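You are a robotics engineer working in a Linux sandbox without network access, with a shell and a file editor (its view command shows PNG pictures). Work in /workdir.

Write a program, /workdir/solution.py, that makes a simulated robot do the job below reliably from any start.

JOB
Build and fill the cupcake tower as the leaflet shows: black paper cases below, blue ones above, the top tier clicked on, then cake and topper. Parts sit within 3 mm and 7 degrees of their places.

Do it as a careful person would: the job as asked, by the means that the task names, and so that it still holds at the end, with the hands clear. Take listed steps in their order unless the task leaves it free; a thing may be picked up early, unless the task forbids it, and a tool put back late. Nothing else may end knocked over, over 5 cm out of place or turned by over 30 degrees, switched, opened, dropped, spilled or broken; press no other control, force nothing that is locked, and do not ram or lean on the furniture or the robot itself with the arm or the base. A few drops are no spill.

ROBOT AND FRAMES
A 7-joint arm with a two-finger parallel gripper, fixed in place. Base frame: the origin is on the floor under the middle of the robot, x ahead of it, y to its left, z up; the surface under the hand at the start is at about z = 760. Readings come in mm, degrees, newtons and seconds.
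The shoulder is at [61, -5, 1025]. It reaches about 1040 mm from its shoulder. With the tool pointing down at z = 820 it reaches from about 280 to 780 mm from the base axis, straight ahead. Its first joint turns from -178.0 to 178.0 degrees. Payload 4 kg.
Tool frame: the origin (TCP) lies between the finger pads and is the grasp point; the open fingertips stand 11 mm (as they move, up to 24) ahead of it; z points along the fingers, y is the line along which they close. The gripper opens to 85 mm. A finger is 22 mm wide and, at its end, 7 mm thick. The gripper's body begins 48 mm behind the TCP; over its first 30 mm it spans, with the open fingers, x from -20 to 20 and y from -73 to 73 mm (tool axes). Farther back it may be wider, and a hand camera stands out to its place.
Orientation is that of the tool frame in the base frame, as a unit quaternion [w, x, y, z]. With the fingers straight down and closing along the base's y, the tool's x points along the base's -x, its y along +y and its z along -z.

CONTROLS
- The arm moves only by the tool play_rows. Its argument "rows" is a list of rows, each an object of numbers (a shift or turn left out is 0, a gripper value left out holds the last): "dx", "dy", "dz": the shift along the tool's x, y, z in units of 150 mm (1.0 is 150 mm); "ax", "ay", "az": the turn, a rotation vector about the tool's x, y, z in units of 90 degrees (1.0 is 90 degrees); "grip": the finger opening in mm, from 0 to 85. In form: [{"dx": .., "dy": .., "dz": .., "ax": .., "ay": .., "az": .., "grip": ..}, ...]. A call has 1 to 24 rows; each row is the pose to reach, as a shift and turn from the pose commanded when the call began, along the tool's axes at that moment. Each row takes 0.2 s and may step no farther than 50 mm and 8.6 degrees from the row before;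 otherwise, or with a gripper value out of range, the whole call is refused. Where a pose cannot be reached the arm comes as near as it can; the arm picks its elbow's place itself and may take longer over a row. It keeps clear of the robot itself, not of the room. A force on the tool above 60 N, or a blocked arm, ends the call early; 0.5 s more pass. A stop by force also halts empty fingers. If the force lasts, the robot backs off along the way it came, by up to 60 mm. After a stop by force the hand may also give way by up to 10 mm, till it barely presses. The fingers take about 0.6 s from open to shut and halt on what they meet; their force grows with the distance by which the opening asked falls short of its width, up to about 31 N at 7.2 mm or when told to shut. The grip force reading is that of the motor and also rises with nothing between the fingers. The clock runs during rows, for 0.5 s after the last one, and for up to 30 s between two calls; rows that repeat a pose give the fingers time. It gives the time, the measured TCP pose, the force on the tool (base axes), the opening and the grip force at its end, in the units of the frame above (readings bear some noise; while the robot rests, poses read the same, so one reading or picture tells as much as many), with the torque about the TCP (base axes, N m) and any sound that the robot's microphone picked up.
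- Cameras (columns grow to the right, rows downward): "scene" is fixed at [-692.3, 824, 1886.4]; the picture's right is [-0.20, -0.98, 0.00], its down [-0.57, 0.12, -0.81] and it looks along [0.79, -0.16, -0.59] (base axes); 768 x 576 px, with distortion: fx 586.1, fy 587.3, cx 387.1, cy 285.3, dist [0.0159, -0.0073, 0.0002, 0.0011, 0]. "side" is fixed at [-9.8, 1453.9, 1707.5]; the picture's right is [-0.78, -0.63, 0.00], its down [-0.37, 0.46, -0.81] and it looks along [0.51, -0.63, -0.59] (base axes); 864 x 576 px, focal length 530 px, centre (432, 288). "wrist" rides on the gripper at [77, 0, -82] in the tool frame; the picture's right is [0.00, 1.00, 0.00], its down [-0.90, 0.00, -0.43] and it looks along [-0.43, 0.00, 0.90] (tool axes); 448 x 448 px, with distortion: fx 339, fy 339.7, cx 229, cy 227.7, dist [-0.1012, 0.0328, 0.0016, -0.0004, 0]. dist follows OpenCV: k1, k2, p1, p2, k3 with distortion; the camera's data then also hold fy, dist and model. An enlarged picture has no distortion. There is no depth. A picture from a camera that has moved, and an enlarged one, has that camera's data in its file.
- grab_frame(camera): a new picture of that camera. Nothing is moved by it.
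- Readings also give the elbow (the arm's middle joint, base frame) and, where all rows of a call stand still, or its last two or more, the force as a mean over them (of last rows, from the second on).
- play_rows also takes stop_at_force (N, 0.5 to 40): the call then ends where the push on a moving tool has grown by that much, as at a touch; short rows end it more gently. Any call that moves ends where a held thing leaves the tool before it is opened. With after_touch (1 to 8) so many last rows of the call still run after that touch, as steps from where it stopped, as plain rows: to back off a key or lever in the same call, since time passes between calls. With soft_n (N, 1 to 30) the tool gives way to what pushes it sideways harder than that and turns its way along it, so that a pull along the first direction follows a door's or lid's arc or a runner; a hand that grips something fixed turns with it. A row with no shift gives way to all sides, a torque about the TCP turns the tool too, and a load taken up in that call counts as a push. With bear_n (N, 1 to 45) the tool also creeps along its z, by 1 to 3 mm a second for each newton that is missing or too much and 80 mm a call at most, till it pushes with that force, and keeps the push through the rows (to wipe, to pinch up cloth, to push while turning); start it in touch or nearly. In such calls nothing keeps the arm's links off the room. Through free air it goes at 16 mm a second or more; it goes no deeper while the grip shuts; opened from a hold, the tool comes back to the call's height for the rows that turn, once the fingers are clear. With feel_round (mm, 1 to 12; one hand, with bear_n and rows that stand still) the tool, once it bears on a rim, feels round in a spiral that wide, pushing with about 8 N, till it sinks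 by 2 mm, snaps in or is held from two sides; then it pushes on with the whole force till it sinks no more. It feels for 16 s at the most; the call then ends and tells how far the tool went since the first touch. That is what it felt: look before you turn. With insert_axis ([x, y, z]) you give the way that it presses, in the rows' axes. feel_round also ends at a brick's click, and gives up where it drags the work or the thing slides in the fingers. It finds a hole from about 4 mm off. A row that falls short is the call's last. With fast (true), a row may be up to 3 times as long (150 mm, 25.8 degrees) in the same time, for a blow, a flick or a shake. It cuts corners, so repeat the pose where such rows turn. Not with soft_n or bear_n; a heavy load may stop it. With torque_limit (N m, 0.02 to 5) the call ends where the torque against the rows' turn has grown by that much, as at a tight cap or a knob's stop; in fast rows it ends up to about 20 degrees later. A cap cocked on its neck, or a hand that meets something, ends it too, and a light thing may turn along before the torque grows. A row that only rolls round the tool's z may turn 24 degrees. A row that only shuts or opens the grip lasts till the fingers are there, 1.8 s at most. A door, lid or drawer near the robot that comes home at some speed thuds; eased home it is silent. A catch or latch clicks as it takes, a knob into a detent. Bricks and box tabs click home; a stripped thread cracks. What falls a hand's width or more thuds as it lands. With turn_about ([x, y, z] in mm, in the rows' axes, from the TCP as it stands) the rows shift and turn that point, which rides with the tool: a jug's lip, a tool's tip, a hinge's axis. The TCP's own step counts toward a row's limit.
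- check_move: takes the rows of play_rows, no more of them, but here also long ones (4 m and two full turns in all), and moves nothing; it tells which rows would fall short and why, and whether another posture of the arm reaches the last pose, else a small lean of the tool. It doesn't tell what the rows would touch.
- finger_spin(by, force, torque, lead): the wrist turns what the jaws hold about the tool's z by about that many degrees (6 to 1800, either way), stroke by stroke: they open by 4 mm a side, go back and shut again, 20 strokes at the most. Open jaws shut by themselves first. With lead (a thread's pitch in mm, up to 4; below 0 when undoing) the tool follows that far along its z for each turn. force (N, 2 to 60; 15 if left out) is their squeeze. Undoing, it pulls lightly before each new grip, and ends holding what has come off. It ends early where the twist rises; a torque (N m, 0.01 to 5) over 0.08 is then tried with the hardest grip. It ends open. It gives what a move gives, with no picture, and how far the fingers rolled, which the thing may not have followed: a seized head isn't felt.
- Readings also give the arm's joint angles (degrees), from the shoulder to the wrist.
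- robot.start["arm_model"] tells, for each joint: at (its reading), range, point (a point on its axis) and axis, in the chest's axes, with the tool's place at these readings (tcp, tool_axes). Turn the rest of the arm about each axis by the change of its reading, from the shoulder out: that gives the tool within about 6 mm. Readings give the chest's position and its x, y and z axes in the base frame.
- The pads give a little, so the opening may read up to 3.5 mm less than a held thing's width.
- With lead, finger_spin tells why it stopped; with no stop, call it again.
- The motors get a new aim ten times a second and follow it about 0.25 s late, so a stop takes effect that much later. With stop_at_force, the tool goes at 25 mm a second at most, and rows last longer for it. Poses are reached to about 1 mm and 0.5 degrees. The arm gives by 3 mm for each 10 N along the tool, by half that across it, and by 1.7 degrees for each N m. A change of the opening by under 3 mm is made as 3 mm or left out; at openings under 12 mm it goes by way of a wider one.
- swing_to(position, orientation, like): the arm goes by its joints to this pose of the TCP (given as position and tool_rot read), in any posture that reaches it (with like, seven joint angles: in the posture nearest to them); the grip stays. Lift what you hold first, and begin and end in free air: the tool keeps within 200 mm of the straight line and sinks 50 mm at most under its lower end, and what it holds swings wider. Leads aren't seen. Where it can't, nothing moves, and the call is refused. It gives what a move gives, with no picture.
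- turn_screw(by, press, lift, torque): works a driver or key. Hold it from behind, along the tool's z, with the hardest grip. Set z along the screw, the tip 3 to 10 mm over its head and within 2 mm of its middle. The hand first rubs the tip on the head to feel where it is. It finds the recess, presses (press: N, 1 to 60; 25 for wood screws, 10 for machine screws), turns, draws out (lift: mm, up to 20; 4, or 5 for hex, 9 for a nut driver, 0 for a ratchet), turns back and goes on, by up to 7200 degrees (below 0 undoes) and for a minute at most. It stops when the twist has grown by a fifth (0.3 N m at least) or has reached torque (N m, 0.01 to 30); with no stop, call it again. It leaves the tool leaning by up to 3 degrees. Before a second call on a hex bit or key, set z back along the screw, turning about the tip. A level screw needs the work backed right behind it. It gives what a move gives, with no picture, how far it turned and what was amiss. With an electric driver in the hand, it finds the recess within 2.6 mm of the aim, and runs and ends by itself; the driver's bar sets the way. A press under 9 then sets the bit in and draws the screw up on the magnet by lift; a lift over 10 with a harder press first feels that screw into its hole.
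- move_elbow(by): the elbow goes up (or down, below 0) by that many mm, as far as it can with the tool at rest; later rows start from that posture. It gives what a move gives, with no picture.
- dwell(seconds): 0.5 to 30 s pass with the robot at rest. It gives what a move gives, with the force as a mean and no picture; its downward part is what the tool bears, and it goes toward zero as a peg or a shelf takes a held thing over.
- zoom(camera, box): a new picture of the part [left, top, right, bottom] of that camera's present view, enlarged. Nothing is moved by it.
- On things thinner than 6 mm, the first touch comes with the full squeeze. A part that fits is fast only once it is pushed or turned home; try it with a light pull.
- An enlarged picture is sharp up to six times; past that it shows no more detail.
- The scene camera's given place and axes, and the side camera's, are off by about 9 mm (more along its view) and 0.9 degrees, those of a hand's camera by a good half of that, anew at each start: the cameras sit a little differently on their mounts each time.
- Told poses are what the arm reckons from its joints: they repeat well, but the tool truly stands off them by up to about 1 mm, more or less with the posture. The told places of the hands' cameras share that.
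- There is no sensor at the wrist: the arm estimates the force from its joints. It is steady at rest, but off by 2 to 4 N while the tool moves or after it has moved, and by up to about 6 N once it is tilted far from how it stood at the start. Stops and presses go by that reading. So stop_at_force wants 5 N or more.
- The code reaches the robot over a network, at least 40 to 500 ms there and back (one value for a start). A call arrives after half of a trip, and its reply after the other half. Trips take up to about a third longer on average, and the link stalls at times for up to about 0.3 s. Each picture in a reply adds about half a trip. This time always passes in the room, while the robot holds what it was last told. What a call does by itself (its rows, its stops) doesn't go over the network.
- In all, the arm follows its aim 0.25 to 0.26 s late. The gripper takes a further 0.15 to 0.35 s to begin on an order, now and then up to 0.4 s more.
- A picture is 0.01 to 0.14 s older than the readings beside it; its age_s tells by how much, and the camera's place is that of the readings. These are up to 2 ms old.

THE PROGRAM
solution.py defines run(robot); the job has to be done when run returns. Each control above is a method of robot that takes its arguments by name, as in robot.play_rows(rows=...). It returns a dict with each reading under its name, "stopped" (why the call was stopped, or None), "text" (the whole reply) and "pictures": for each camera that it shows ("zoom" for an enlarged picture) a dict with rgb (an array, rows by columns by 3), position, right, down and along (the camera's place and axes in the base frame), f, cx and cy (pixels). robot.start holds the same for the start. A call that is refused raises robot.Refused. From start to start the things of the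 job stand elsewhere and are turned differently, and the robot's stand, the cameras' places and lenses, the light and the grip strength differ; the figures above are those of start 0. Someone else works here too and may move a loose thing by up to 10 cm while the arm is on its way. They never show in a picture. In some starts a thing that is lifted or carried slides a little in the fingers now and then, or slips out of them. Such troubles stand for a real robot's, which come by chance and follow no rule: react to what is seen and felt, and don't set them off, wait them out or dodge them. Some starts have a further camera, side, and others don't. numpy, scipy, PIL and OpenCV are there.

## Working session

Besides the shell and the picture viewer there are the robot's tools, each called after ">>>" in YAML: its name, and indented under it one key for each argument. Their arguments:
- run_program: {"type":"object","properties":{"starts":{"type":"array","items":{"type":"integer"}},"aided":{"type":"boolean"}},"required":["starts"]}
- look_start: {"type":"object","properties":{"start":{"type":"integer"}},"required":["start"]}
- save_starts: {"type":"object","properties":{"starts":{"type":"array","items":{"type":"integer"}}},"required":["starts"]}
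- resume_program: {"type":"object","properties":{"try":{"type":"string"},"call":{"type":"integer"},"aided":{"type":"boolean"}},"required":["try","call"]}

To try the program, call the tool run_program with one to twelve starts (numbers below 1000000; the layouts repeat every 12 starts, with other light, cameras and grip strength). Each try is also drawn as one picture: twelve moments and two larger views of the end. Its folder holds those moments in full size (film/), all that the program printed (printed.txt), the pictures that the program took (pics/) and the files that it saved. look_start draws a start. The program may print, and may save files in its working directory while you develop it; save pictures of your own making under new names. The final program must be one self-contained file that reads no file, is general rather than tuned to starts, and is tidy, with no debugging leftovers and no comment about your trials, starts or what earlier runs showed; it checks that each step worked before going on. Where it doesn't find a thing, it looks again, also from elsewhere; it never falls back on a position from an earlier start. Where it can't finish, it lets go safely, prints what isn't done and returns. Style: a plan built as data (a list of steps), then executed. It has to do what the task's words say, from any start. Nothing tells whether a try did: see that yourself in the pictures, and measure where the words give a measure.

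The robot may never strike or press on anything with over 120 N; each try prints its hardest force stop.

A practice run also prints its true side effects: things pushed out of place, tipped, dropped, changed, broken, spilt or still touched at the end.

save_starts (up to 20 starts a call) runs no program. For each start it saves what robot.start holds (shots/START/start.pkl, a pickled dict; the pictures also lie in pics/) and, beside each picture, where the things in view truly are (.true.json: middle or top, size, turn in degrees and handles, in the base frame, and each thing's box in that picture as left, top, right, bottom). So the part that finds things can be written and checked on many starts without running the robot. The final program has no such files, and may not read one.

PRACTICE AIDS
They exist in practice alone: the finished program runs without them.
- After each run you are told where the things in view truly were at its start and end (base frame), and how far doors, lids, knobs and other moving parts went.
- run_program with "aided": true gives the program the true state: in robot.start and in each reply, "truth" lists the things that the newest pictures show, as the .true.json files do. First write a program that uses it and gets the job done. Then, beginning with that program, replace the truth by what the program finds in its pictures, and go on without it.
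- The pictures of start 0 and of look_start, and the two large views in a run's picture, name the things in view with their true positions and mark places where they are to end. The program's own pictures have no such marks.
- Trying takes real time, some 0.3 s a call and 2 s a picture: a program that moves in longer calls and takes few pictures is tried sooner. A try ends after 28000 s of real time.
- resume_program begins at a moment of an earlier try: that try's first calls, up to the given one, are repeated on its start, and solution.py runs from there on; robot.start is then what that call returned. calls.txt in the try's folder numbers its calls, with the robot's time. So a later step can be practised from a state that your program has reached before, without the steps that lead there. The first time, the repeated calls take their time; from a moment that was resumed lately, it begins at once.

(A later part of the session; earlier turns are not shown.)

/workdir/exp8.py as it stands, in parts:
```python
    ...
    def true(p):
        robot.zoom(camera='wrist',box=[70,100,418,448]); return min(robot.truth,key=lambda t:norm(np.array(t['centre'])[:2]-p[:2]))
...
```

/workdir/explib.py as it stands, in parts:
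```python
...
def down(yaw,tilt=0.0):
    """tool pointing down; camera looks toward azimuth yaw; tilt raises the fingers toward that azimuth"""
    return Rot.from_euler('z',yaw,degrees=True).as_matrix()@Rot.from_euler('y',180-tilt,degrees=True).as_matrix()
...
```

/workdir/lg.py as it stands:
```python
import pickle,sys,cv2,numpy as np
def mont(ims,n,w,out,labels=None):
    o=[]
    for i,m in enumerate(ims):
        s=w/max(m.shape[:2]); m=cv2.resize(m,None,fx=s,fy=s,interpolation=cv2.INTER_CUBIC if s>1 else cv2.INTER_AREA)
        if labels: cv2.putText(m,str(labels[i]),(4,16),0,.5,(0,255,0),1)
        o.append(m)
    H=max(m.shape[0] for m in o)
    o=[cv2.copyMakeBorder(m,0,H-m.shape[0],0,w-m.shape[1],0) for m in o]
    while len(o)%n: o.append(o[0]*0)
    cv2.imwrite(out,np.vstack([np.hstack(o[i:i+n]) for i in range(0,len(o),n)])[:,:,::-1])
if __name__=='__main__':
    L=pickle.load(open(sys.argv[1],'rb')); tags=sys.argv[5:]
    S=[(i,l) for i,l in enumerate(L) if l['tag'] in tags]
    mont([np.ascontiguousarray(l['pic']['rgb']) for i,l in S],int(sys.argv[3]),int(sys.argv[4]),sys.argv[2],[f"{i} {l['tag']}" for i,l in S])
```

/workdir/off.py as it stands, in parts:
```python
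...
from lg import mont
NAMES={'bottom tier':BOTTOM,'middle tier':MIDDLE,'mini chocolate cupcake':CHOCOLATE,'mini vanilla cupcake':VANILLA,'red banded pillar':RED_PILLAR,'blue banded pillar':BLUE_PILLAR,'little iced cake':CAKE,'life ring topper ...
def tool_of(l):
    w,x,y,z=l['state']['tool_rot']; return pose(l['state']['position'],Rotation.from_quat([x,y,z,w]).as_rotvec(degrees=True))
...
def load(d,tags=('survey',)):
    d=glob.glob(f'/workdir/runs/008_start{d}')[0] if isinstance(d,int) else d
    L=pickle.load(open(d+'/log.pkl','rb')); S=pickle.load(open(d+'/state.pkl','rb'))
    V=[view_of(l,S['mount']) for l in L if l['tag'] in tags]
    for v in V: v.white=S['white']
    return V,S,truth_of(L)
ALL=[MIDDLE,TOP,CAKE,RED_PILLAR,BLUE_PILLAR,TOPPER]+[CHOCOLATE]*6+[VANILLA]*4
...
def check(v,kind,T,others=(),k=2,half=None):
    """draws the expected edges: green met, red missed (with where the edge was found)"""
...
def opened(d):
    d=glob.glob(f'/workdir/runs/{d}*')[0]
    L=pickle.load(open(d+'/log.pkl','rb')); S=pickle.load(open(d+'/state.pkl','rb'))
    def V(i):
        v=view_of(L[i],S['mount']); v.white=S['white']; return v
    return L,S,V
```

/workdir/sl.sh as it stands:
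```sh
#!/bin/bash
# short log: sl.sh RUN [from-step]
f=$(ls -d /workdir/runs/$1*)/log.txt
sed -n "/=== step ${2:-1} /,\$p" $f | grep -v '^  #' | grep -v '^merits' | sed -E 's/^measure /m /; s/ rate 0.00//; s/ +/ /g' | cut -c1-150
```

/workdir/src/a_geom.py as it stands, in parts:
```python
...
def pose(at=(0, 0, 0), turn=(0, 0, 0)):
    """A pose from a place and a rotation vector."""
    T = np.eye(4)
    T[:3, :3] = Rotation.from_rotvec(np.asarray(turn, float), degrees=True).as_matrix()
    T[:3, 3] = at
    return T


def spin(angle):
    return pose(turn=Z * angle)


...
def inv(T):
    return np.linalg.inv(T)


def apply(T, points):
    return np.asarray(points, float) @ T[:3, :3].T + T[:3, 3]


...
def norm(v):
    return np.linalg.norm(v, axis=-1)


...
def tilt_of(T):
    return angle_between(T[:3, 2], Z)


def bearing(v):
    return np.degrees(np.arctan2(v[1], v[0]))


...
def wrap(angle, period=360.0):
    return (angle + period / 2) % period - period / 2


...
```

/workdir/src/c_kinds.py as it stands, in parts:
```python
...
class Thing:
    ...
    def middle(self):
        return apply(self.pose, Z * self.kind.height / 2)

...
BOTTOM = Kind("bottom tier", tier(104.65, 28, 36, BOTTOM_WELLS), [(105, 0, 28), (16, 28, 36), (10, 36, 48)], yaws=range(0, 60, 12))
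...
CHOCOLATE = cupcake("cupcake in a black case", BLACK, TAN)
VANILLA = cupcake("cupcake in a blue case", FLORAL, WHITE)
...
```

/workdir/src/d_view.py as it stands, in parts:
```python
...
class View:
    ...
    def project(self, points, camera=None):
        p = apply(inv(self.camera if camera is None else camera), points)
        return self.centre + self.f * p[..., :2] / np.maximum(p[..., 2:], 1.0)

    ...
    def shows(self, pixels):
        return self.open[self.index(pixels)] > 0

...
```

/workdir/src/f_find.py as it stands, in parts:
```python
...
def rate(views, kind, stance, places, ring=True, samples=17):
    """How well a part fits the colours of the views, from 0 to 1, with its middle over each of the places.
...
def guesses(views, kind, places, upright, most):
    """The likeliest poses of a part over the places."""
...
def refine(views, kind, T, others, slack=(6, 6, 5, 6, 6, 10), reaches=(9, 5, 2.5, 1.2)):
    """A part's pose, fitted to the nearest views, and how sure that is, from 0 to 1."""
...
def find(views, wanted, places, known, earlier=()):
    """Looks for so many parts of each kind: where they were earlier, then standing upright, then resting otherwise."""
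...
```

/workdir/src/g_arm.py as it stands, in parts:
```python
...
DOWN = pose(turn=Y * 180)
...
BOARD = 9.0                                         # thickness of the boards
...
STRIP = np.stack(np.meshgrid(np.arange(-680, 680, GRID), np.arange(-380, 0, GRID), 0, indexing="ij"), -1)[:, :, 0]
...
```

View /workdir/v/a.png

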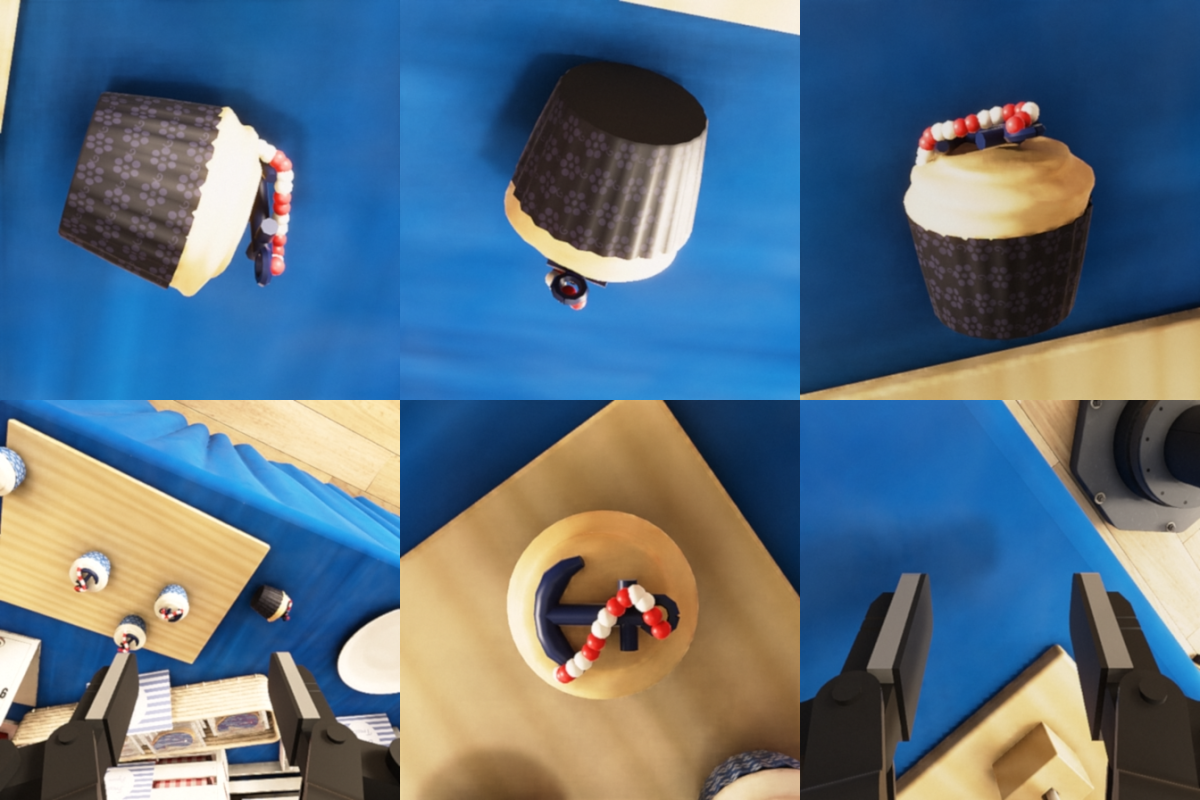

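```bash
cd /workdir && cat > o51.py <<'E'
# grip readings of every soft carry
import glob,re,sys
for d in sorted(sum((glob.glob(f'runs/{r}*') for r in sys.argv[1:]),[])):
    out=[];cur=None;step=0
    for l in open(d+'/log.txt'):
        if l.startswith('=== step'): step=int(l.split()[2])
        m=re.search(r'#\d+ (\w+) (\d+) (g=[\d.]+)?.*? o ([\d.]+) ([\d.-]+)(.*)',l)
        if m:
            if m[3] in('g=40.7',):
                if cur is None: cur=[step]
                cur.append('%s/%s%s'%(m[4],m[5],'!' if 'left the' in m[6] else ''))
            elif cur is not None:
                if m[3]: out.append(cur); cur=None
                else: cur.append(m[5]+('!' if 'left the' in m[6] else '')+('T' if 'thud' in m[6] else ''))
        if 'TROUBLE' in l and cur is not None: cur.append('SLIP' if 'slipped' in l else 'TR')
    print('##',d)
    for c in out:
        if 'SLIP' in c or len(sys.argv)<3 and 0 or c is out[0] or c is out[-1]: print('  ',' '.join(map(str,c))[:150])
E
python3 o51.py 032 034
```

```text
## runs/032_start37
   2 43.1/3.8! 41.2/1.0 1.0 1.2 1.4 1.1 1.2 1.4
   13 34.7/9.1! 41.2/0.7 0.8 0.7 0.4 0.6 0.7 0.2 1.2
## runs/032_start39
   2 40.6/1.4 0.4 0.7 0.8 1.3 1.0 2.1!
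   13 40.6/1.6 1.7 0.8 0.9 1.4 0.9 1.3
## runs/032_start40
   2 40.0/1.3 1.7 1.4 1.2 1.1 1.3 1.8 1.9
   3 40.6/0.0 0.0 0.1 0.0 0.0 0.1 0.0 SLIP
   13 41.6/1.0 1.2 1.1! 1.1 0.6 0.9 1.4 0.9 0.9
## runs/032_start42
   2 42.9/0.0! 41.6/0.6 1.0 1.4 1.2 1.0 1.1 1.2 1.5
   13 41.6/0.2! 41.6/1.0 1.5 1.2 1.2 1.0 1.0 1.5
## runs/032_start43
   2 41.1/1.0 0.5 1.0 1.2 0.7 0.8 1.6 0.6 1.5!
   10 40.8/0.0 0.0 0.1 0.0 0.0 0.0 SLIP
   13 41.1/1.0 1.1 0.5 0.6 1.9 1.5 1.3
## runs/032_start45
   2 40.6/1.2 1.6 1.5 1.5 1.7 0.8 1.4
   13 41.7/0.9 0.9 1.5 1.4 1.3 1.5 1.0 0.8
## runs/032_start46
   2 44.4/0.1! 41.2/0.7 1.0 1.0 0.9 0.8 1.3 2.0
   13 40.8/0.9 0.5 0.9 0.4 0.5 0.5 0.8 0.3
## runs/032_start47
   2 41.6/1.0 1.0 0.7 0.7 1.0 0.3 0.9 1.6!
   13 41.6/1.3 0.5 1.4 1.3 0.8 1.2 0.5 0.8
## runs/032_start48
   2 41.3/0.6! 41.3/0.4 0.2 0.5 0.7 0.6 1.0 1.3
   13 40.2/1.2 1.7 1.7 1.6 1.3 1.7 1.8
## runs/034_start49
   2 41.3/1.0 0.9 0.7 0.7 0.9 1.2 1.3 0.9 1.4
   13 40.3/2.1 1.8 2.1 1.1 1.3 1.9 1.8 1.6
## runs/034_start50
   2 41.3/1.2 0.8 0.8 1.6 0.6 1.0 1.6
   13 40.6/0.1! 41.3/0.0 0.1 0.9 0.6 0.8 0.9 0.9
## runs/034_start51
   2 44.5/2.8! 40.8/1.0 0.5 0.8 1.0 1.4 0.9 0.8
   7 42.4/2.9! 41.3/1.4 0.8 0.9 0.0 0.0T 0.2 0.0 0.1 0.1 SLIP
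## runs/034_start52
   2 41.6/0.9 0.9 1.3 1.0 0.6 0.8 0.4 1.4
   3 40.3/0.0 0.1 0.1 0.1 0.0 0.1 0.1 SLIP
   7 41.6/1.0 1.3! 0.0 0.0 0.1 0.0 SLIP
   13 41.2/1.3! 41.2/1.5 0.5 0.6 0.9 1.1 0.9 1.2
## runs/034_start53
   2 40.5/1.5 1.4 1.7 1.0 1.4 1.5 0.3 1.2 1.1 2.3!
   13 40.7/0.6 1.0 1.2 1.4 1.4 0.8 1.2
## runs/034_start54
   2 41.3/0.1 0.1 0.0 0.0 0.0 0.1 SLIP
   13 41.7/0.1! 41.7/0.9 0.6 0.8 1.3 0.0 0.7 1.1
## runs/034_start55
## runs/034_start56
   2 41.7/0.8! 41.7/1.4 1.4 0.9 1.4 0.7 1.4 0.7 1.7
   13 41.3/1.5 1.2 1.0 1.6 1.3 1.5 1.0
## runs/034_start57
   2 41.2/0.7! 41.2/1.3 0.5 0.3 0.6 1.0 0.5 1.3 1.1
   13 50.8/0.0! 41.5/1.3 0.6 1.3 1.3 1.0 0.5 1.0 1.4!
## runs/034_start58
   2 41.2/1.0! 41.2/0.8 0.7 0.8 1.2 0.9 0.6 1.6
   4 41.6/1.2 1.1 0.9 0.8 0.8 0.7 SLIP 1.1 0.9 0.1 0.7 0.7 2.1! 1.3
   13 41.2/1.8! 41.2/1.3 0.8 1.2 0.9 0.6 0.5 1.3 0.9
## runs/034_start59
   2 40.6/1.3 1.1 1.1 1.1 1.5 0.7 1.8
   13 41.0/1.5 1.2 1.3 1.4 1.6 0.8 1.4 1.6
## runs/034_start60
   2 40.7/0.9! 40.7/1.0 1.0 0.6 1.4 1.1 1.3 1.1
   13 40.7/1.7 1.4 1.1 1.4 1.5 1.6 1.4
```

```bash
cd /workdir && cat > o52.py <<'E'
from off import *
for d in sorted(sum((glob.glob(f'runs/{r}*') for r in sys.argv[1:]),[])):
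    L=pickle.load(open(d+'/log.pkl','rb')); last={}
    for l in L:
        for t in l['truth'] or []: last[t['name']]=t
    t,c,b=(last.get(n) for n in('life ring topper','little iced cake','bottom tier'))
    if not t or t['centre'][2]<1000: continue
    j=[l.strip() for l in open(d+'/log.txt') if l.startswith('judge')][-1]
    print(d[-7:],'top-cake',np.subtract(t['centre'],c['centre']),'top-bottom',np.subtract(t['centre'],b['centre'])[:2],'tilt',t['tilt'],'cake tilt',c['tilt'],'yaw',wrap(t['yaw']-b['yaw'],180),j)
print(t)
E
python3 o52.py 028 030 032 033 034; ls runs/034_start49; cat runs/034_start49/printed.txt; tail -c 600 runs/034_start49/calls.txt
```

```text
start38 top-cake [ 2.  0. 37.] top-bottom [2. 2.] tilt 4 cake tilt 0 yaw 0.0 judge [-1.1 -0.7  0.3] turn 4.7
start41 top-cake [-2.  0. 37.] top-bottom [-2.  1.] tilt 4 cake tilt 0 yaw 1.0 judge [-0.6 -0.3  1.4] turn 2.6
start44 top-cake [ 1.  1. 37.] top-bottom [3. 1.] tilt 2 cake tilt 0 yaw -1.0 judge [ 0.2 -0.8  1.4] turn 2.6
start37 top-cake [ 0.  2. 37.] top-bottom [2. 2.] tilt 2 cake tilt 0 yaw 1.0 judge [ 1.  -0.5  1.8] turn 2.9
start39 top-cake [ 1.  0. 37.] top-bottom [2. 0.] tilt 0 cake tilt 0 yaw 0.0 judge [-0.5 -0.8  1.6] turn 1.0
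start40 top-cake [ 0. -2. 37.] top-bottom [ 0. -2.] tilt 5 cake tilt 0 yaw 0.0 judge [ 0.  -0.9  1.2] turn 3.1
start42 top-cake [ 1.  1. 37.] top-bottom [2. 2.] tilt 5 cake tilt 0 yaw 1.0 judge [-1.9  0.1  1.4] turn 5.3
start43 top-cake [ 0.  0. 37.] top-bottom [1. 0.] tilt 0 cake tilt 0 yaw 0.0 judge [-0.  -0.8  1.6] turn 1.2
start45 top-cake [ 2.  0. 37.] top-bottom [4. 1.] tilt 5 cake tilt 0 yaw 0.0 judge [-0.6  0.1  1.2] turn 4.7
start47 top-cake [ 1. -2. 37.] top-bottom [ 2. -2.] tilt 5 cake tilt 0 yaw 1.0 judge [-1.3  1.6  1.6] turn 5.8
start48 top-cake [-2.  1. 37.] top-bottom [-2.  2.] tilt 5 cake tilt 0 yaw 1.0 judge [1.1 0.  1.9] turn 5.1
start44 top-cake [-1. -1. 37.] top-bottom [ 1. -1.] tilt 4 cake tilt 0 yaw -1.0 judge [ 0.8 -0.2  1. ] turn 3.8
start49 top-cake [-1. -3. 37.] top-bottom [ 0. -3.] tilt 6 cake tilt 0 yaw 1.0 judge [0.2 0.2 1.2] turn 5.7
start50 top-cake [-2. -1. 37.] top-bottom [-1.  0.] tilt 5 cake tilt 0 yaw 0.0 judge [0.7 0.2 1.6] turn 4.6
start52 top-cake [-3. -1. 37.] top-bottom [-3. -1.] tilt 6 cake tilt 0 yaw -1.0 judge [ 1.4 -0.3  1.2] turn 6.1
start53 top-cake [-2. -1. 37.] top-bottom [-1.  0.] tilt 3 cake tilt 0 yaw 0.0 judge [-0.1 -0.8  1.6] turn 2.4
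start54 top-cake [ 1. -3. 37.] top-bottom [ 1. -1.] tilt 6 cake tilt 0 yaw 0.0 judge [-1.1  0.4  1.2] turn 5.7
start56 top-cake [-2.  0. 37.] top-bottom [-2.  0.] tilt 5 cake tilt 0 yaw 0.0 judge [ 0.4 -0.5  1.4] turn 4.1
start57 top-cake [-2. -1. 37.] top-bottom [-1. -1.] tilt 6 cake tilt 0 yaw 0.0 judge [0.4 0.4 1.8] turn 5.8
start58 top-cake [-2. -1. 37.] top-bottom [-1.  0.] tilt 5 cake tilt 0 yaw 0.0 judge [1.2 0.  2. ] turn 4.9
start59 top-cake [-2.  1. 37.] top-bottom [-2.  1.] tilt 5 cake tilt 0 yaw 0.0 judge [ 0.5 -0.4  1.5] turn 4.6
start60 top-cake [-1. -2. 37.] top-bottom [ 0. -2.] tilt 3 cake tilt 0 yaw -1.0 judge [-0.1 -0.8  1.3] turn 2.6
{'name': 'life ring topper', 'centre': [424.0, 471.0, 1023.0], 'size': [36.0, 8.0, 68.0], 'yaw': -44.0, 'tilt': 3, 'foot_top_z': [989.0, 1057.0]}
calls.txt
film
film.png
log.pkl
log.txt
pics
printed.txt
snaps.pkl
solution.py
state.pkl
DONE
762.4 s play_rows
365 764.1 s move_elbow
366 768.0 s play_rows
367 768.3 s zoom
368 769.8 s play_rows
369 772.6 s play_rows
370 774.8 s play_rows
371 776.5 s play_rows
372 778.0 s play_rows
373 779.9 s play_rows
374 781.2 s play_rows
375 781.4 s zoom
376 785.4 s play_rows
377 790.5 s play_rows
378 792.2 s play_rows
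379 792.4 s zoom
380 793.0 s zoom
381 795.1 s play_rows
382 796.1 s play_rows
383 796.3 s zoom
384 797.5 s play_rows
385 798.5 s play_rows
386 800.4 s play_rows
387 802.5 s play_rows
388 802.7 s zoom
389 808.1 s play_rows
390 812.4 s play_rows
391 814.7 s play_rows
392 814.9 s zoom
```

```bash
cd /workdir && ls shots/0 shots/0/pics; python3 - <<'E'
import json,glob
for f in glob.glob('/workdir/shots/0/pics/*true.json')[:1]:
    j=json.load(open(f)); 
    print(type(j)); 
    for t in (j if isinstance(j,list) else j.get('things',j))[-3:]: print(t)
    if isinstance(j,dict): print({k:v for k,v in j.items() if k!='things'})
E
```

```text
shots/0:
pics
start.pkl

shots/0/pics:
000_scene.json
000_scene.png
000_scene.true.json
000_side.json
000_side.png
000_side.true.json
000_wrist.json
000_wrist.png
000_wrist.true.json
<class 'dict'>
{'name': 'middle tier', 'centre': [605.0, 307.0, 787.0], 'size': [156.0, 156.0, 36.0], 'yaw': -46.0, 'tilt': 0, 'foot_top_z': [769.0, 805.0], 'box': [212, 187, 350, 312]}
{'name': 'little iced cake', 'centre': [583.0, 139.0, 791.0], 'size': [55.0, 55.0, 44.0], 'yaw': 9.0, 'tilt': 0, 'foot_top_z': [769.0, 813.0], 'box': [99, 210, 159, 273]}
{'name': 'life ring topper', 'centre': [654.0, 94.0, 804.0], 'size': [36.0, 8.0, 68.0], 'yaw': -46.0, 'tilt': 3, 'foot_top_z': [770.0, 838.0], 'box': [97, 291, 103, 306]}
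{'time_s': 0.0}
```

```bash
cd /workdir
for x in "52 12" "53 11" "58 10" "60 16"; do set -- $x; echo "## $x"; ./sl.sh 034_start$1 $2 | awk '/^=== step/{n++} n<2' | grep -v '^load.*met 0.[0-4]' | head -12; done
```

```text
## 52 12
=== step 12 cupcake in a blue case call 375
m a blue case [243.7 720.6 769.2] y-69.9 t0.1 d [0.3 0.1 0.1] [ 0. -0.1 1.3] met 1.00 rate 0.76
load a blue case [-7.2 -0.3 33.8] y164.6 t168.0 d [-2. -0.3 -1.1] [-0.2 -2.2 0.1] met 0.95
m middle tier [462.9 447.1 858.1] y41.9 t0.1 d [-0.4 0.1 0. ] [ 0. -0. 0.3] met 0.76 rate 0.31
short -1.3110357390763738
m a blue case [460.9 398.8 866. ] y-48.1 t5.6 d [0.8 3.7 2.8] [ 5.1 2.3 -1.7] met 0.74 rate 0.90
judge [0.8 3.7 2.8] turn 5.8
m a blue case [457.5 400.4 866.3] y-45.4 t9.8 d [-3.3 1.6 0.4] [2.7 3.8 2.7] met 0.84 rate 0.93
m a blue case [457. 399. 866.7] y-45.3 t8.9 d [-0.6 -1.4 0.3] [-2. 0.6 0.4] met 1.00 rate 0.86
load a blue case [ 0.1 -0.1 36. ] y-50.2 t179.6 d [ 0.2 -0.2 0.1] [ 0.3 0.2 -0.1] met 0.87
m middle tier [463.1 447.4 858.2] y41.6 t0.1 d [0.2 0.3 0. ] [-0. -0. -0.3] met 0.91 rate 0.67
short -0.668256861364739
## 53 11
=== step 11 cupcake in a blue case call 293
m a blue case [150.1 615.2 768.9] y-64.8 t0.5 d [1.7 0.1 0.1] [ 0.3 -0.5 1.1] met 1.00 rate 0.88
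load a blue case [ 1. -0.6 35.8] y-120.1 t178.4 d [ 1. -0.7 -0.1] [-0.1 1.6 0.2] met 0.84
m middle tier [388.2 460.1 857.7] y38.5 t0.2 d [0.8 0.1 0.1] [-0.1 -0. 0.3] met 0.93 rate 0.70
short -0.5752708770226036
m a blue case [337.8 463.5 862.9] y-52.3 t2.1 d [ 1.3 -2.4 0.3] [-2. -0.5 -1.7] met 0.94 rate 0.88
judge [ 1.3 -2.4 0.3] turn 2.7
m a blue case [337.9 464.6 863.2] y-50.8 t0.4 d [0.1 1. 0.2] [1.6 0.3 1.5] met 0.91 rate 0.90
m a blue case [337.3 465.3 863.1] y-50.4 t0.2 d [-0.6 0.7 -0.1] [0.2 0.3 0.4] met 1.00 rate 0.77
load a blue case [ 0.8 0.1 36.8] y30.1 t177.9 d [ 1.1 -0.1 1. ] [0.3 2.1 0.2] met 0.87
m middle tier [388.3 460.7 857.6] y39.5 t0.2 d [ 0.1 0.7 -0. ] [0. 0. 1.] met 0.86 rate 0.72
short -0.5396141757463511
## 58 10
=== step 10 cupcake in a blue case call 296
m a blue case [298.4 455.4 768.9] y-71.0 t0.4 d [-0.6 0.2 -0.2] [-0.3 0.2 1.8] met 0.87 rate 0.80
load a blue case [-0.7 -0.2 35.6] y105.4 t178.8 d [-1. -0.2 -0.6] [ 0.7 -0.9 0.5] met 0.78
slide 0.5 0.82
load a blue case [-0.7 -0.2 35.7] y105.5 t178.9 d [-1. -0.2 -0.5] [ 0.7 -0.8 0.5] met 0.75
load a blue case [ 1.4 0.7 36.1] y104.5 t177.6 d [ 1.1 0.7 -0. ] [ 0.3 2.3 -0.4] met 0.82
m middle tier [509.8 418.4 858.1] y40.2 t0.3 d [ 0.4 -0.1 0. ] [ 0. -0. 0.] met 0.87
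short -1.384122049405164
m a blue case [515.3 470. 866.2] y-47.4 t6.8 d [ 1.1 -0.3 3.1] [ 4. -5.4 1.4] met 0.90 rate 0.86
judge [ 1.1 -0.3 3.1] turn 6.9
m a blue case [514.8 470.4 867.2] y-49.9 t6.7 d [-0.4 0.4 1. ] [ 0.3 0.4 -2.4] met 0.87 rate 0.91
m a blue case [515.2 469.7 866.8] y-49.6 t6.5 d [ 0.4 -0.7 -0.4] [-0.8 -0.3 0.3] met 1.00 rate 0.83
## 60 16
=== step 16 topper call 352
m topper [655.2 93.9 770.1] y133.8 t3.1 d [ 0.5 -1.1 0. ] [-1.7 -1. -0.6] met 0.80 rate 0.94
m topper [654.8 94.8 769.8] y134.0 t2.6 d [-0.4 0.9 -0.3] [1. 1.1 0.2] met 1.00 rate 0.97
load topper [ 1.7 -0.2 60.5] y-179.7 t178.7 d [ 1.1 -0.1 0.1] [0. 1.1 0.2] met 0.90
m cake [425.4 472.4 963.3] y2.2 t0.1 d [ 0.3 0.3 -0.1] [0.1 0. 0. ] met 0.95 rate 0.99
slide -0.5 0.66
short -0.44475342826990527
slide -0.5 0.67
short -0.13939444465768247
m topper [426.1 473.1 989. ] y137.6 t6.5 d [0.5 0.5 1.7] [ 4. -2.2 0.4] met 0.90 rate 0.97
judge [0.8 0.7 1.7] turn 6.5
m topper [426.3 473.3 989.2] y137.3 t6.9 d [0.2 0.1 0.2] [ 0.1 -0.5 -0.3] met 0.89 rate 0.96
```

```bash
cd /workdir && for x in "58 4" "56 4" "56 2"; do set -- $x; echo "## $x"; ./sl.sh 034_start$1 $2 | awk '/^=== step/{n++} n<2' | head -20; done
```

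```text
## 58 4
=== step 4 cupcake in a black case call 106
m a black case [154.2 585.3 769.4] y-166.7 t0.6 d [ 0.1 -0.1 0.2] [-0.5 -0.4 0.5] met 0.91 rate 0.73
load a black case [-0.4 -0. 37.8] y-45.1 t179.2 d [-0.3 -0. 2.2] [-0.3 -0.7 -0.1] met 0.43
slide 3.0 0.78
load a black case [ 0.1 0.2 38.3] y-45.0 t179.4 d [0.2 0.2 2.7] [-0.5 0.4 0.1] met 0.41
load a black case [ 0.5 1.1 37.1] y-45.0 t178.4 d [0.6 1.1 1.4] [-1.5 -0.5 -0. ] met 0.46
load a black case [10.8 0.8 45.4] y-44.4 t159.8 d [10.9 0.8 9.8] [-0.8 20.2 2.4] met 0.50
load a black case [-5.7 -0. 32.1] y-49.8 t166.1 d [-5.6 -0. -3.5] [ -1.1 -13.8 -3.9] met 0.54
load a black case [15.4 0.2 31.6] y-134.7 t134.8 d [15.5 0.2 -4. ] [-39.3 32.7 -93.8] met 0.37
load a black case [-19.5 -0.7 27.4] y-84.7 t136.8 d [-19.4 -0.7 -8.2] [ 15.5 -41.2 -36.4] met 0.24
load a black case [24.4 -1.6 21. ] y-55.4 t122.7 d [ 24.5 -1.6 -14.7] [ 6.7 56.9 6.4] met 0.31
load a black case [-23.9 0.4 27.9] y-87.9 t127.7 d [-23.8 0.4 -7.7] [ 17.7 -50.3 -38. ] met 0.17
TROUBLE the cupcake in a black case has slipped
load a black case [ 0.3 0.6 37.6] y-44.9 t179.4 d [0.4 0.6 2. ] [-0.6 0.1 0.1] met 0.43
slide 3.0 0.77
load a black case [ 0.2 0.6 38. ] y-44.9 t179.2 d [0.3 0.6 2.4] [-0.7 0.4 0.1] met 0.43
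load a black case [ 0.5 1. 36.9] y-45.0 t178.5 d [0.6 1. 1.3] [-1.4 -0.6 0.1] met 0.53
load a black case [10.3 0.8 46.4] y-44.2 t159.6 d [10.4 0.8 10.8] [-0.9 20.4 2.6] met 0.50
load a black case [-5.7 -0.1 31.5] y-50.0 t165.5 d [-5.6 -0.1 -4.2] [ -1.2 -14.4 -4. ] met 0.56
load a black case [19.7 -1. 31. ] y-32.2 t142.8 d [19.8 -1. -4.7] [ 7.3 36.6 17.4] met 0.27
## 56 4
=== step 4 cupcake in a black case call 159
m a black case [185.3 666.6 768.6] y-109.5 t0.9 d [-0.4 -1.4 0.2] [-0.5 -0.7 1. ] met 0.81 rate 0.71
load a black case [ 0.2 -0.2 35.5] y-119.7 t179.5 d [ 0.4 -0.2 0.3] [-0.2 0.3 0.3] met 0.90
m bottom tier [444.9 475.5 759.3] y-47.6 t0.1 d [-0.4 -0.2 -0.1] [-0.1 -0.1 -0. ] met 0.54 rate 0.74
TROUBLE the tower isn't where it was
load a black case [ 0.1 -0.1 35. ] y-119.4 t179.4 d [-0. 0.1 -0.5] [-0.2 -0.1 0.3] met 0.87
short -0.45721139280556145
m bottom tier [445.4 475.5 759.8] y-47.7 t0.1 d [ 0.2 -0.2 0.4] [ 0.1 -0.1 -0.1] met 0.71 rate 0.80
m a black case [468.3 547. 782.8] y-46.5 t1.3 d [-0.3 -1. 0.1] [-1.1 0.7 1.2] met 0.16 rate 0.06
m a black case [467.4 546.8 784.4] y-77.5 t6.7 d [-1.2 -1.2 1.6] [ -4.4 5.1 -29.9] met 0.16 rate 0.07
m a black case [141.3 563.6 768.7] y-71.5 t0.8 d [0.2 0.1 0.3] [ 0.4 -0.7 1. ] met 0.87 rate 0.58
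load a black case [-0.2 -0.1 35.7] y-119.7 t179.9 d [-0.5 -0.1 -0.4] [-0.1 -0.2 0.3] met 0.88
m bottom tier [445.1 475.5 759.5] y-47.6 t0.2 d [-0.3 -0.1 -0.3] [-0.1 -0.1 0.1] met 0.55 rate 0.78
short 0.05814226717313886
m a black case [468.6 546.6 782.7] y-48.6 t1.6 d [ 0.4 -1.4 0.3] [-1.6 -0.3 -0.9] met 0.88 rate 0.81
judge [ 0.4 -1.4 0.3] turn 1.8
## 56 2
=== step 2 cupcake in a black case call 77
m a black case [299.3 557.1 768.4] y43.5 t1.0 d [-0.7 1.1 0.1] [ 0.1 1. -2.2] met 0.93 rate 0.70
TROUBLE the fingers met something on their way to the cupcake in a black case
m bottom tier [445.4 475.7 759.4] y-47.7 t0.1 d [0.1 0.3 0.2] [ 0.1 -0. -0.1] met 0.71 rate 0.94
m a black case [496.2 419.1 780.3] y-47.7 t1.4 d [-0.4 -0.4 -2.2] [-1. 1. -0.] met 0.17 rate 0.02
m a black case [495.1 419. 785.6] y-46.5 t5.5 d [-1.5 -0.5 3.2] [-1.1 5.4 1.3] met 0.24 rate 0.02
m a black case [ 65.9 687.5 768.5] y45.6 t0.3 d [-0. -0.6 0.1] [0.1 0.3 1.3] met 0.94 rate 0.50
load a black case [ 0.6 -0. 34.7] y179.2 t179.9 d [ 0.1 0. -0.6] [-0.1 0.1 -0.8] met 0.87
m bottom tier [445.2 475.6 759.2] y-47.6 t0.0 d [-0.1 -0.1 -0.3] [-0.1 0. 0.1] met 0.77 rate 0.89
short -1.172350924796433
m a black case [495.3 419.1 782.8] y-45.9 t1.7 d [-1.2 -0.3 0.7] [1.1 1.3 1.7] met 0.87 rate 0.91
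judge [-1.2 -0.3 0.7] turn 2.4
```

```bash
cd /workdir && grep -n -A22 '=== step 4 ' runs/034_start58/log.txt | grep pic; grep -n -A22 '=== step 4 ' runs/034_start56/log.txt | grep pic;  grep -n -A26 '=== step 10 ' runs/034_start58/log.txt | grep pic; cat o38.py | head -30
```

```text
139-  #109 pic 34 hover [132, 143, 304, 315]
149-  #118 pic 35 load [58, 142, 364, 448]
196-  #162 pic 54 hover [142, 139, 322, 319]
206-  #171 pic 55 load [70, 122, 396, 448]
208-  #172 pic 56 base [0, 0, 448, 448]
211-  #173 pic 57 load [69, 122, 395, 448]
420-  #300 pic 83 hover [131, 141, 305, 315]
429-  #308 pic 84 load [59, 144, 363, 448]
434-  #309 pic 85 base [0, 0, 448, 448]
441-  #314 pic 86 after [131, 143, 305, 317]
from off import *
import re
np.set_printoptions(suppress=True,linewidth=200,precision=1)
def truth_load(l):
    tl=tool_of(l); c=[t for t in l['truth'] or [] if t['name']!='bottom tier']
    if not c: return None
    t=min(c,key=lambda t:norm(np.array(t['centre'])-apply(tl,Z*25)))
    return t,apply(inv(tl),t['centre'])
if __name__=='__main__':
  for d in sorted(glob.glob(f'runs/{sys.argv[1]}*')):
    L=pickle.load(open(d+'/log.pkl','rb')); lines=open(d+'/log.txt').read().split('\n'); print(d)
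    for k,l in enumerate(lines):
        if l.startswith('=== step'): step=int(l.split()[2])
        m=re.search(r'pic (\d+) load',l)
        if not m or not lines[k+1].startswith('load'): continue
        i=int(m[1]); H=[]
        for x in lines[k+1:]:
            if not x.startswith('load'): break
            H.append([float(y) for y in re.findall(r'-?\d+\.\d*|nan',x)])
        kind=[K for n,K in KINDS.items() if n[-12:] in lines[k+1]][0]
        r=truth_load(L[i])
        if r is None or NAMES.get(r[0]['name']) is not kind: 
            if kind is not TOP: print(' s',step,i,'no truth',H[0][11])
            continue
        v=H[0]; prior=np.array(v[:3])-v[5:8]; tilt=180-v[4]
        mid=prior+pose(turn=Y*np.sign(v[0])*tilt)[:3,2]*-(r[0]['size'][2]/2 if r[0]['tilt']<9 else kind.height/2)
        e=r[1]-mid
        if norm(e)>2.2 or v[11]<.6 or len(H)>2: print(' s',step,i,kind.name[-10:],'true-prior',e,'tilt',r[0]['tilt'],'fits',[(h[11],*np.array(h[5:8])[::2].tolist()) for h in H[:2]],len(H))
```

```bash
cd /workdir && cat > o53.py <<'E'
from off import *
ims=[]
def loadview(run,i,at,yaw,kind):
    L,S,V=opened(run); v=V(i); tl=tool_of(L[i]); op=L[i]['state']['opening']
    T=tl@pose(at)@DOWN@spin(180-yaw)
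    print(bearing((inv(tl)@T)[:3,0]))
    sq=tl@np.diag([1,min((op+1)/45,1),1,1])@inv(tl)
    t=min(L[i]['truth'],key=lambda t:norm(np.array(t['centre'])-apply(tl,Z*10))); print(t['name'],apply(inv(tl),t['centre']).round(1),t['tilt'])
    return check(v,kind,sq@T)
ims.append(loadview('034_start58',35,[0,0,37.8],-45.1,CHOCOLATE))
ims.append(loadview('034_start58',84,[0,0,35.6],105.4,VANILLA))
L,S,V=opened('034_start56'); T=pose([444.9,475.5,759.3])@spin(-47.6); ims.append(check(V(56),BOTTOM,T,k=1))
mont(ims,3,500,'v/a.png')
E
python3 o53.py
```

```text
-45.09999999999999
mini chocolate cupcake [-0.3  1.4 15.6] 8
105.4
mini vanilla cupcake [ 0.2 -0.6 12.5] 0
```

View /workdir/v/a.png

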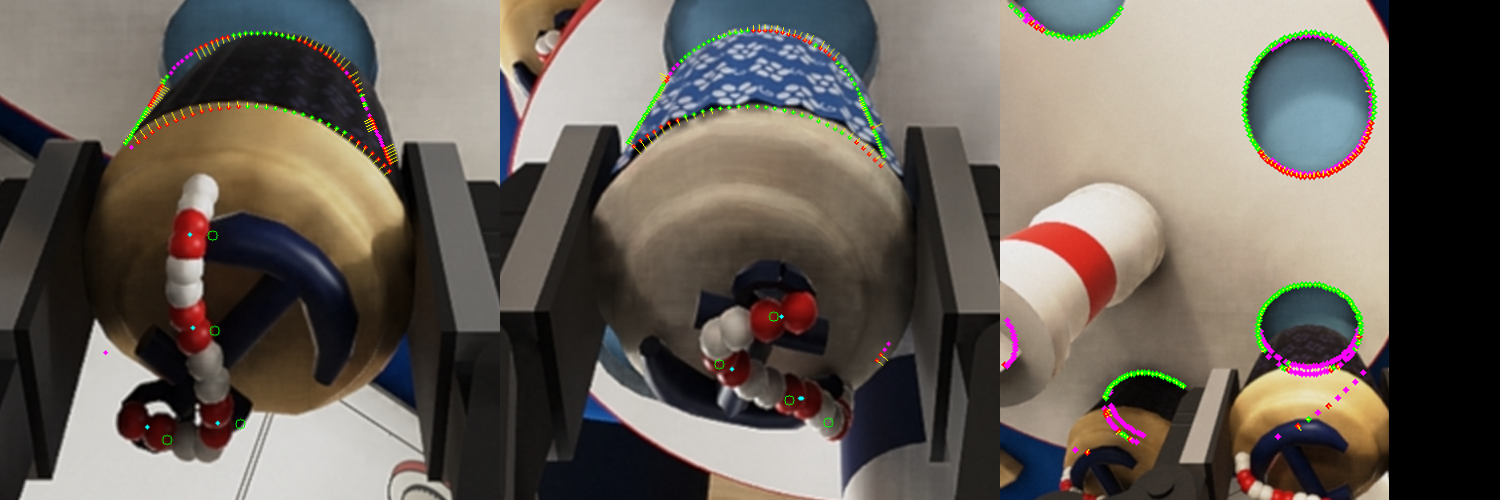

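```bash
cd /workdir && export OMP_NUM_THREADS=1 OPENBLAS_NUM_THREADS=1; cat > o54.py <<'E'
from off import *
L,S,V=opened('034_start51')
sv=[i for i,l in enumerate(L) if l['tag']=='survey']; print(sv[:40])
table=S['table']; print('table xy of it',apply(inv(table),[-53,787,781]).round())
places=np.vstack([apply(table, STRIP.reshape(-1, 3) + Z * z) for z in (0, BOARD)]); places=places[norm((places-[-53,787,0])[:,:2])<45]
ims=[]
for grp in (sv[:8],sv[:16]):
    views=[V(i) for i in grp]
    for up in (True,False):
        for T in guesses(views,CHOCOLATE,places,up,3):
            T2,met=refine(views,CHOCOLATE,T,[]); print(len(grp),up,Thing(CHOCOLATE,T).middle.round(),tilt_of(T).round(),'rate',rate(views,CHOCOLATE,T,np.zeros((1,3))).round(2),'->',Thing(CHOCOLATE,T2).middle.round(),tilt_of(T2).round(),met.round(2),rate(views,CHOCOLATE,T2,np.zeros((1,3))).round(2))
for i in sv[:16]:
    v=V(i); p=v.project(np.array([-53,787,781.]))
    if v.shows(p): x,y=p.astype(int); ims.append(np.ascontiguousarray(v.rgb[max(y-70,0):y+70,max(x-70,0):x+70])); print(i,p.round())
mont(ims,4,300,'v/a.png')
print([(n,np.round(T[:3,3])) for n,T in S['things'] if norm(T[:2,3]-[-53,787])<80], len(S['things']))
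E
python3 o54.py
```

```text
[10, 11, 12, 13, 14, 15, 16, 17, 18, 19, 20, 21, 22, 23, 24, 25, 61, 62, 63, 64, 65, 66, 67, 68, 69, 70, 78, 79, 80, 81, 82, 83, 84, 85, 86, 87, 88, 89, 90, 91]
table xy of it [-524. -210.   21.]
8 False [-54. 788. 782.] 81.0 rate [0.7] -> [-57. 790. 783.] 77.0 0.59 [0.67]
16 False [-57. 792. 782.] 81.0 rate [0.69] -> [-56. 790. 783.] 77.0 0.67 [0.72]
16 False [-29. 792. 791.] 81.0 rate [0.45] -> [-31. 788. 796.] 79.0 0.17 [0.5]
10 [241. 290.]
11 [294. 388.]
17 [307. 205.]
18 [ 88. 258.]
19 [ 94. 408.]
25 [351. 120.]
[] 16
```

View /workdir/v/a.png

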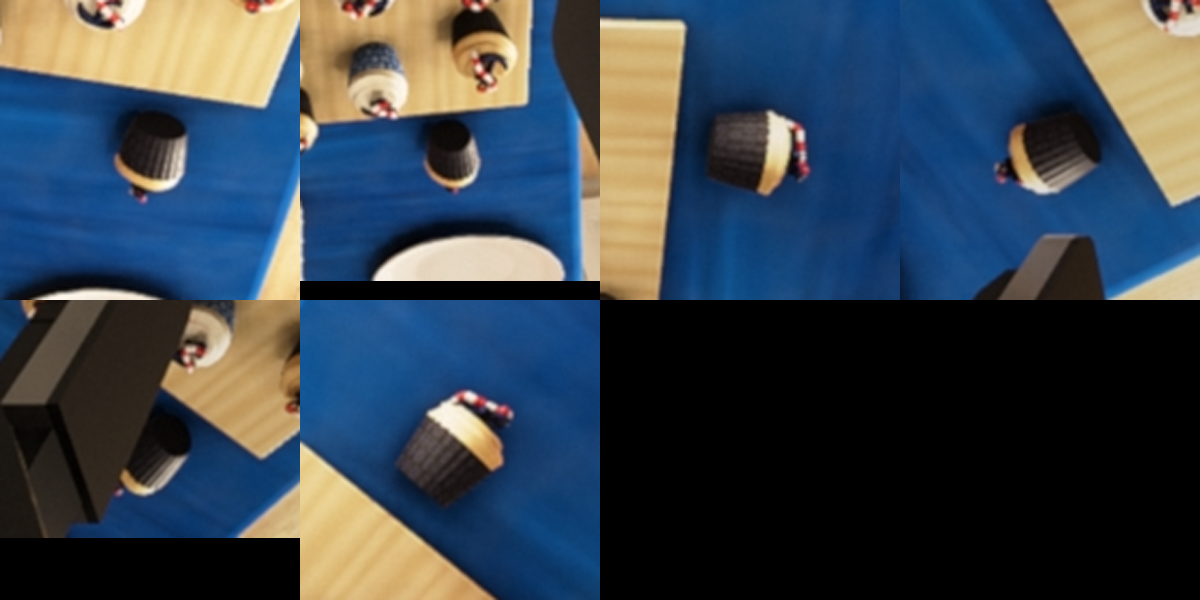

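```bash
cd /workdir && export OMP_NUM_THREADS=1 OPENBLAS_NUM_THREADS=1; cat > o54.py <<'E'
from off import *
L,S,V=opened('034_start51')
sv=[i for i,l in enumerate(L) if l['tag']=='survey']
table=S['table']
places=np.vstack([apply(table, STRIP.reshape(-1, 3) + Z * z) for z in (0, BOARD)])
g0=guesses
def guesses(views,kind,places,up,most):
    r=g0(views,kind,places,up,most)
    if not up: print(kind.name,[(apply(inv(table),Thing(kind,T).middle).round().tolist(),rate(views,kind,T,np.zeros((1,3)))[0].round(2)) for T in r])
    return r
print([(n[-10:],apply(inv(table),T[:3,3]).round().tolist()) for n,T in S['things']])
for grp in (sv[:8],sv[:16]):
    views=[V(i) for i in grp]
    f=find(views,Counter(ALL),places,[Thing(BOTTOM,S['things'][0][1],True)])
    print(len(f),[k.name for k in Counter(ALL)-Counter(t.kind for t in f)])
E
python3 o54.py
```

```text
[('ottom tier', [-8.0, -138.0, 0.0]), ('iddle tier', [210.0, -139.0, 9.0]), ('black case', [-278.0, -103.0, 9.0]), ('black case', [-209.0, -185.0, 9.0]), ('top tier', [416.0, -112.0, 9.0]), ('ded pillar', [178.0, -272.0, 10.0]), ('cake', [311.0, -303.0, 7.0]), (' blue case', [-354.0, -96.0, 10.0]), (' blue case', [-285.0, -179.0, 10.0]), (' blue case', [-395.0, -168.0, 11.0]), (' blue case', [-178.0, -264.0, 10.0]), ('black case', [-291.0, -255.0, 9.0]), ('topper', [396.0, -253.0, 11.0]), ('black case', [-373.0, -248.0, 10.0]), ('ded pillar', [229.0, -263.0, 10.0]), ('black case', [-430.0, -89.0, 10.0])]
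15 ['cupcake in a black case']
15 ['cupcake in a black case']
```

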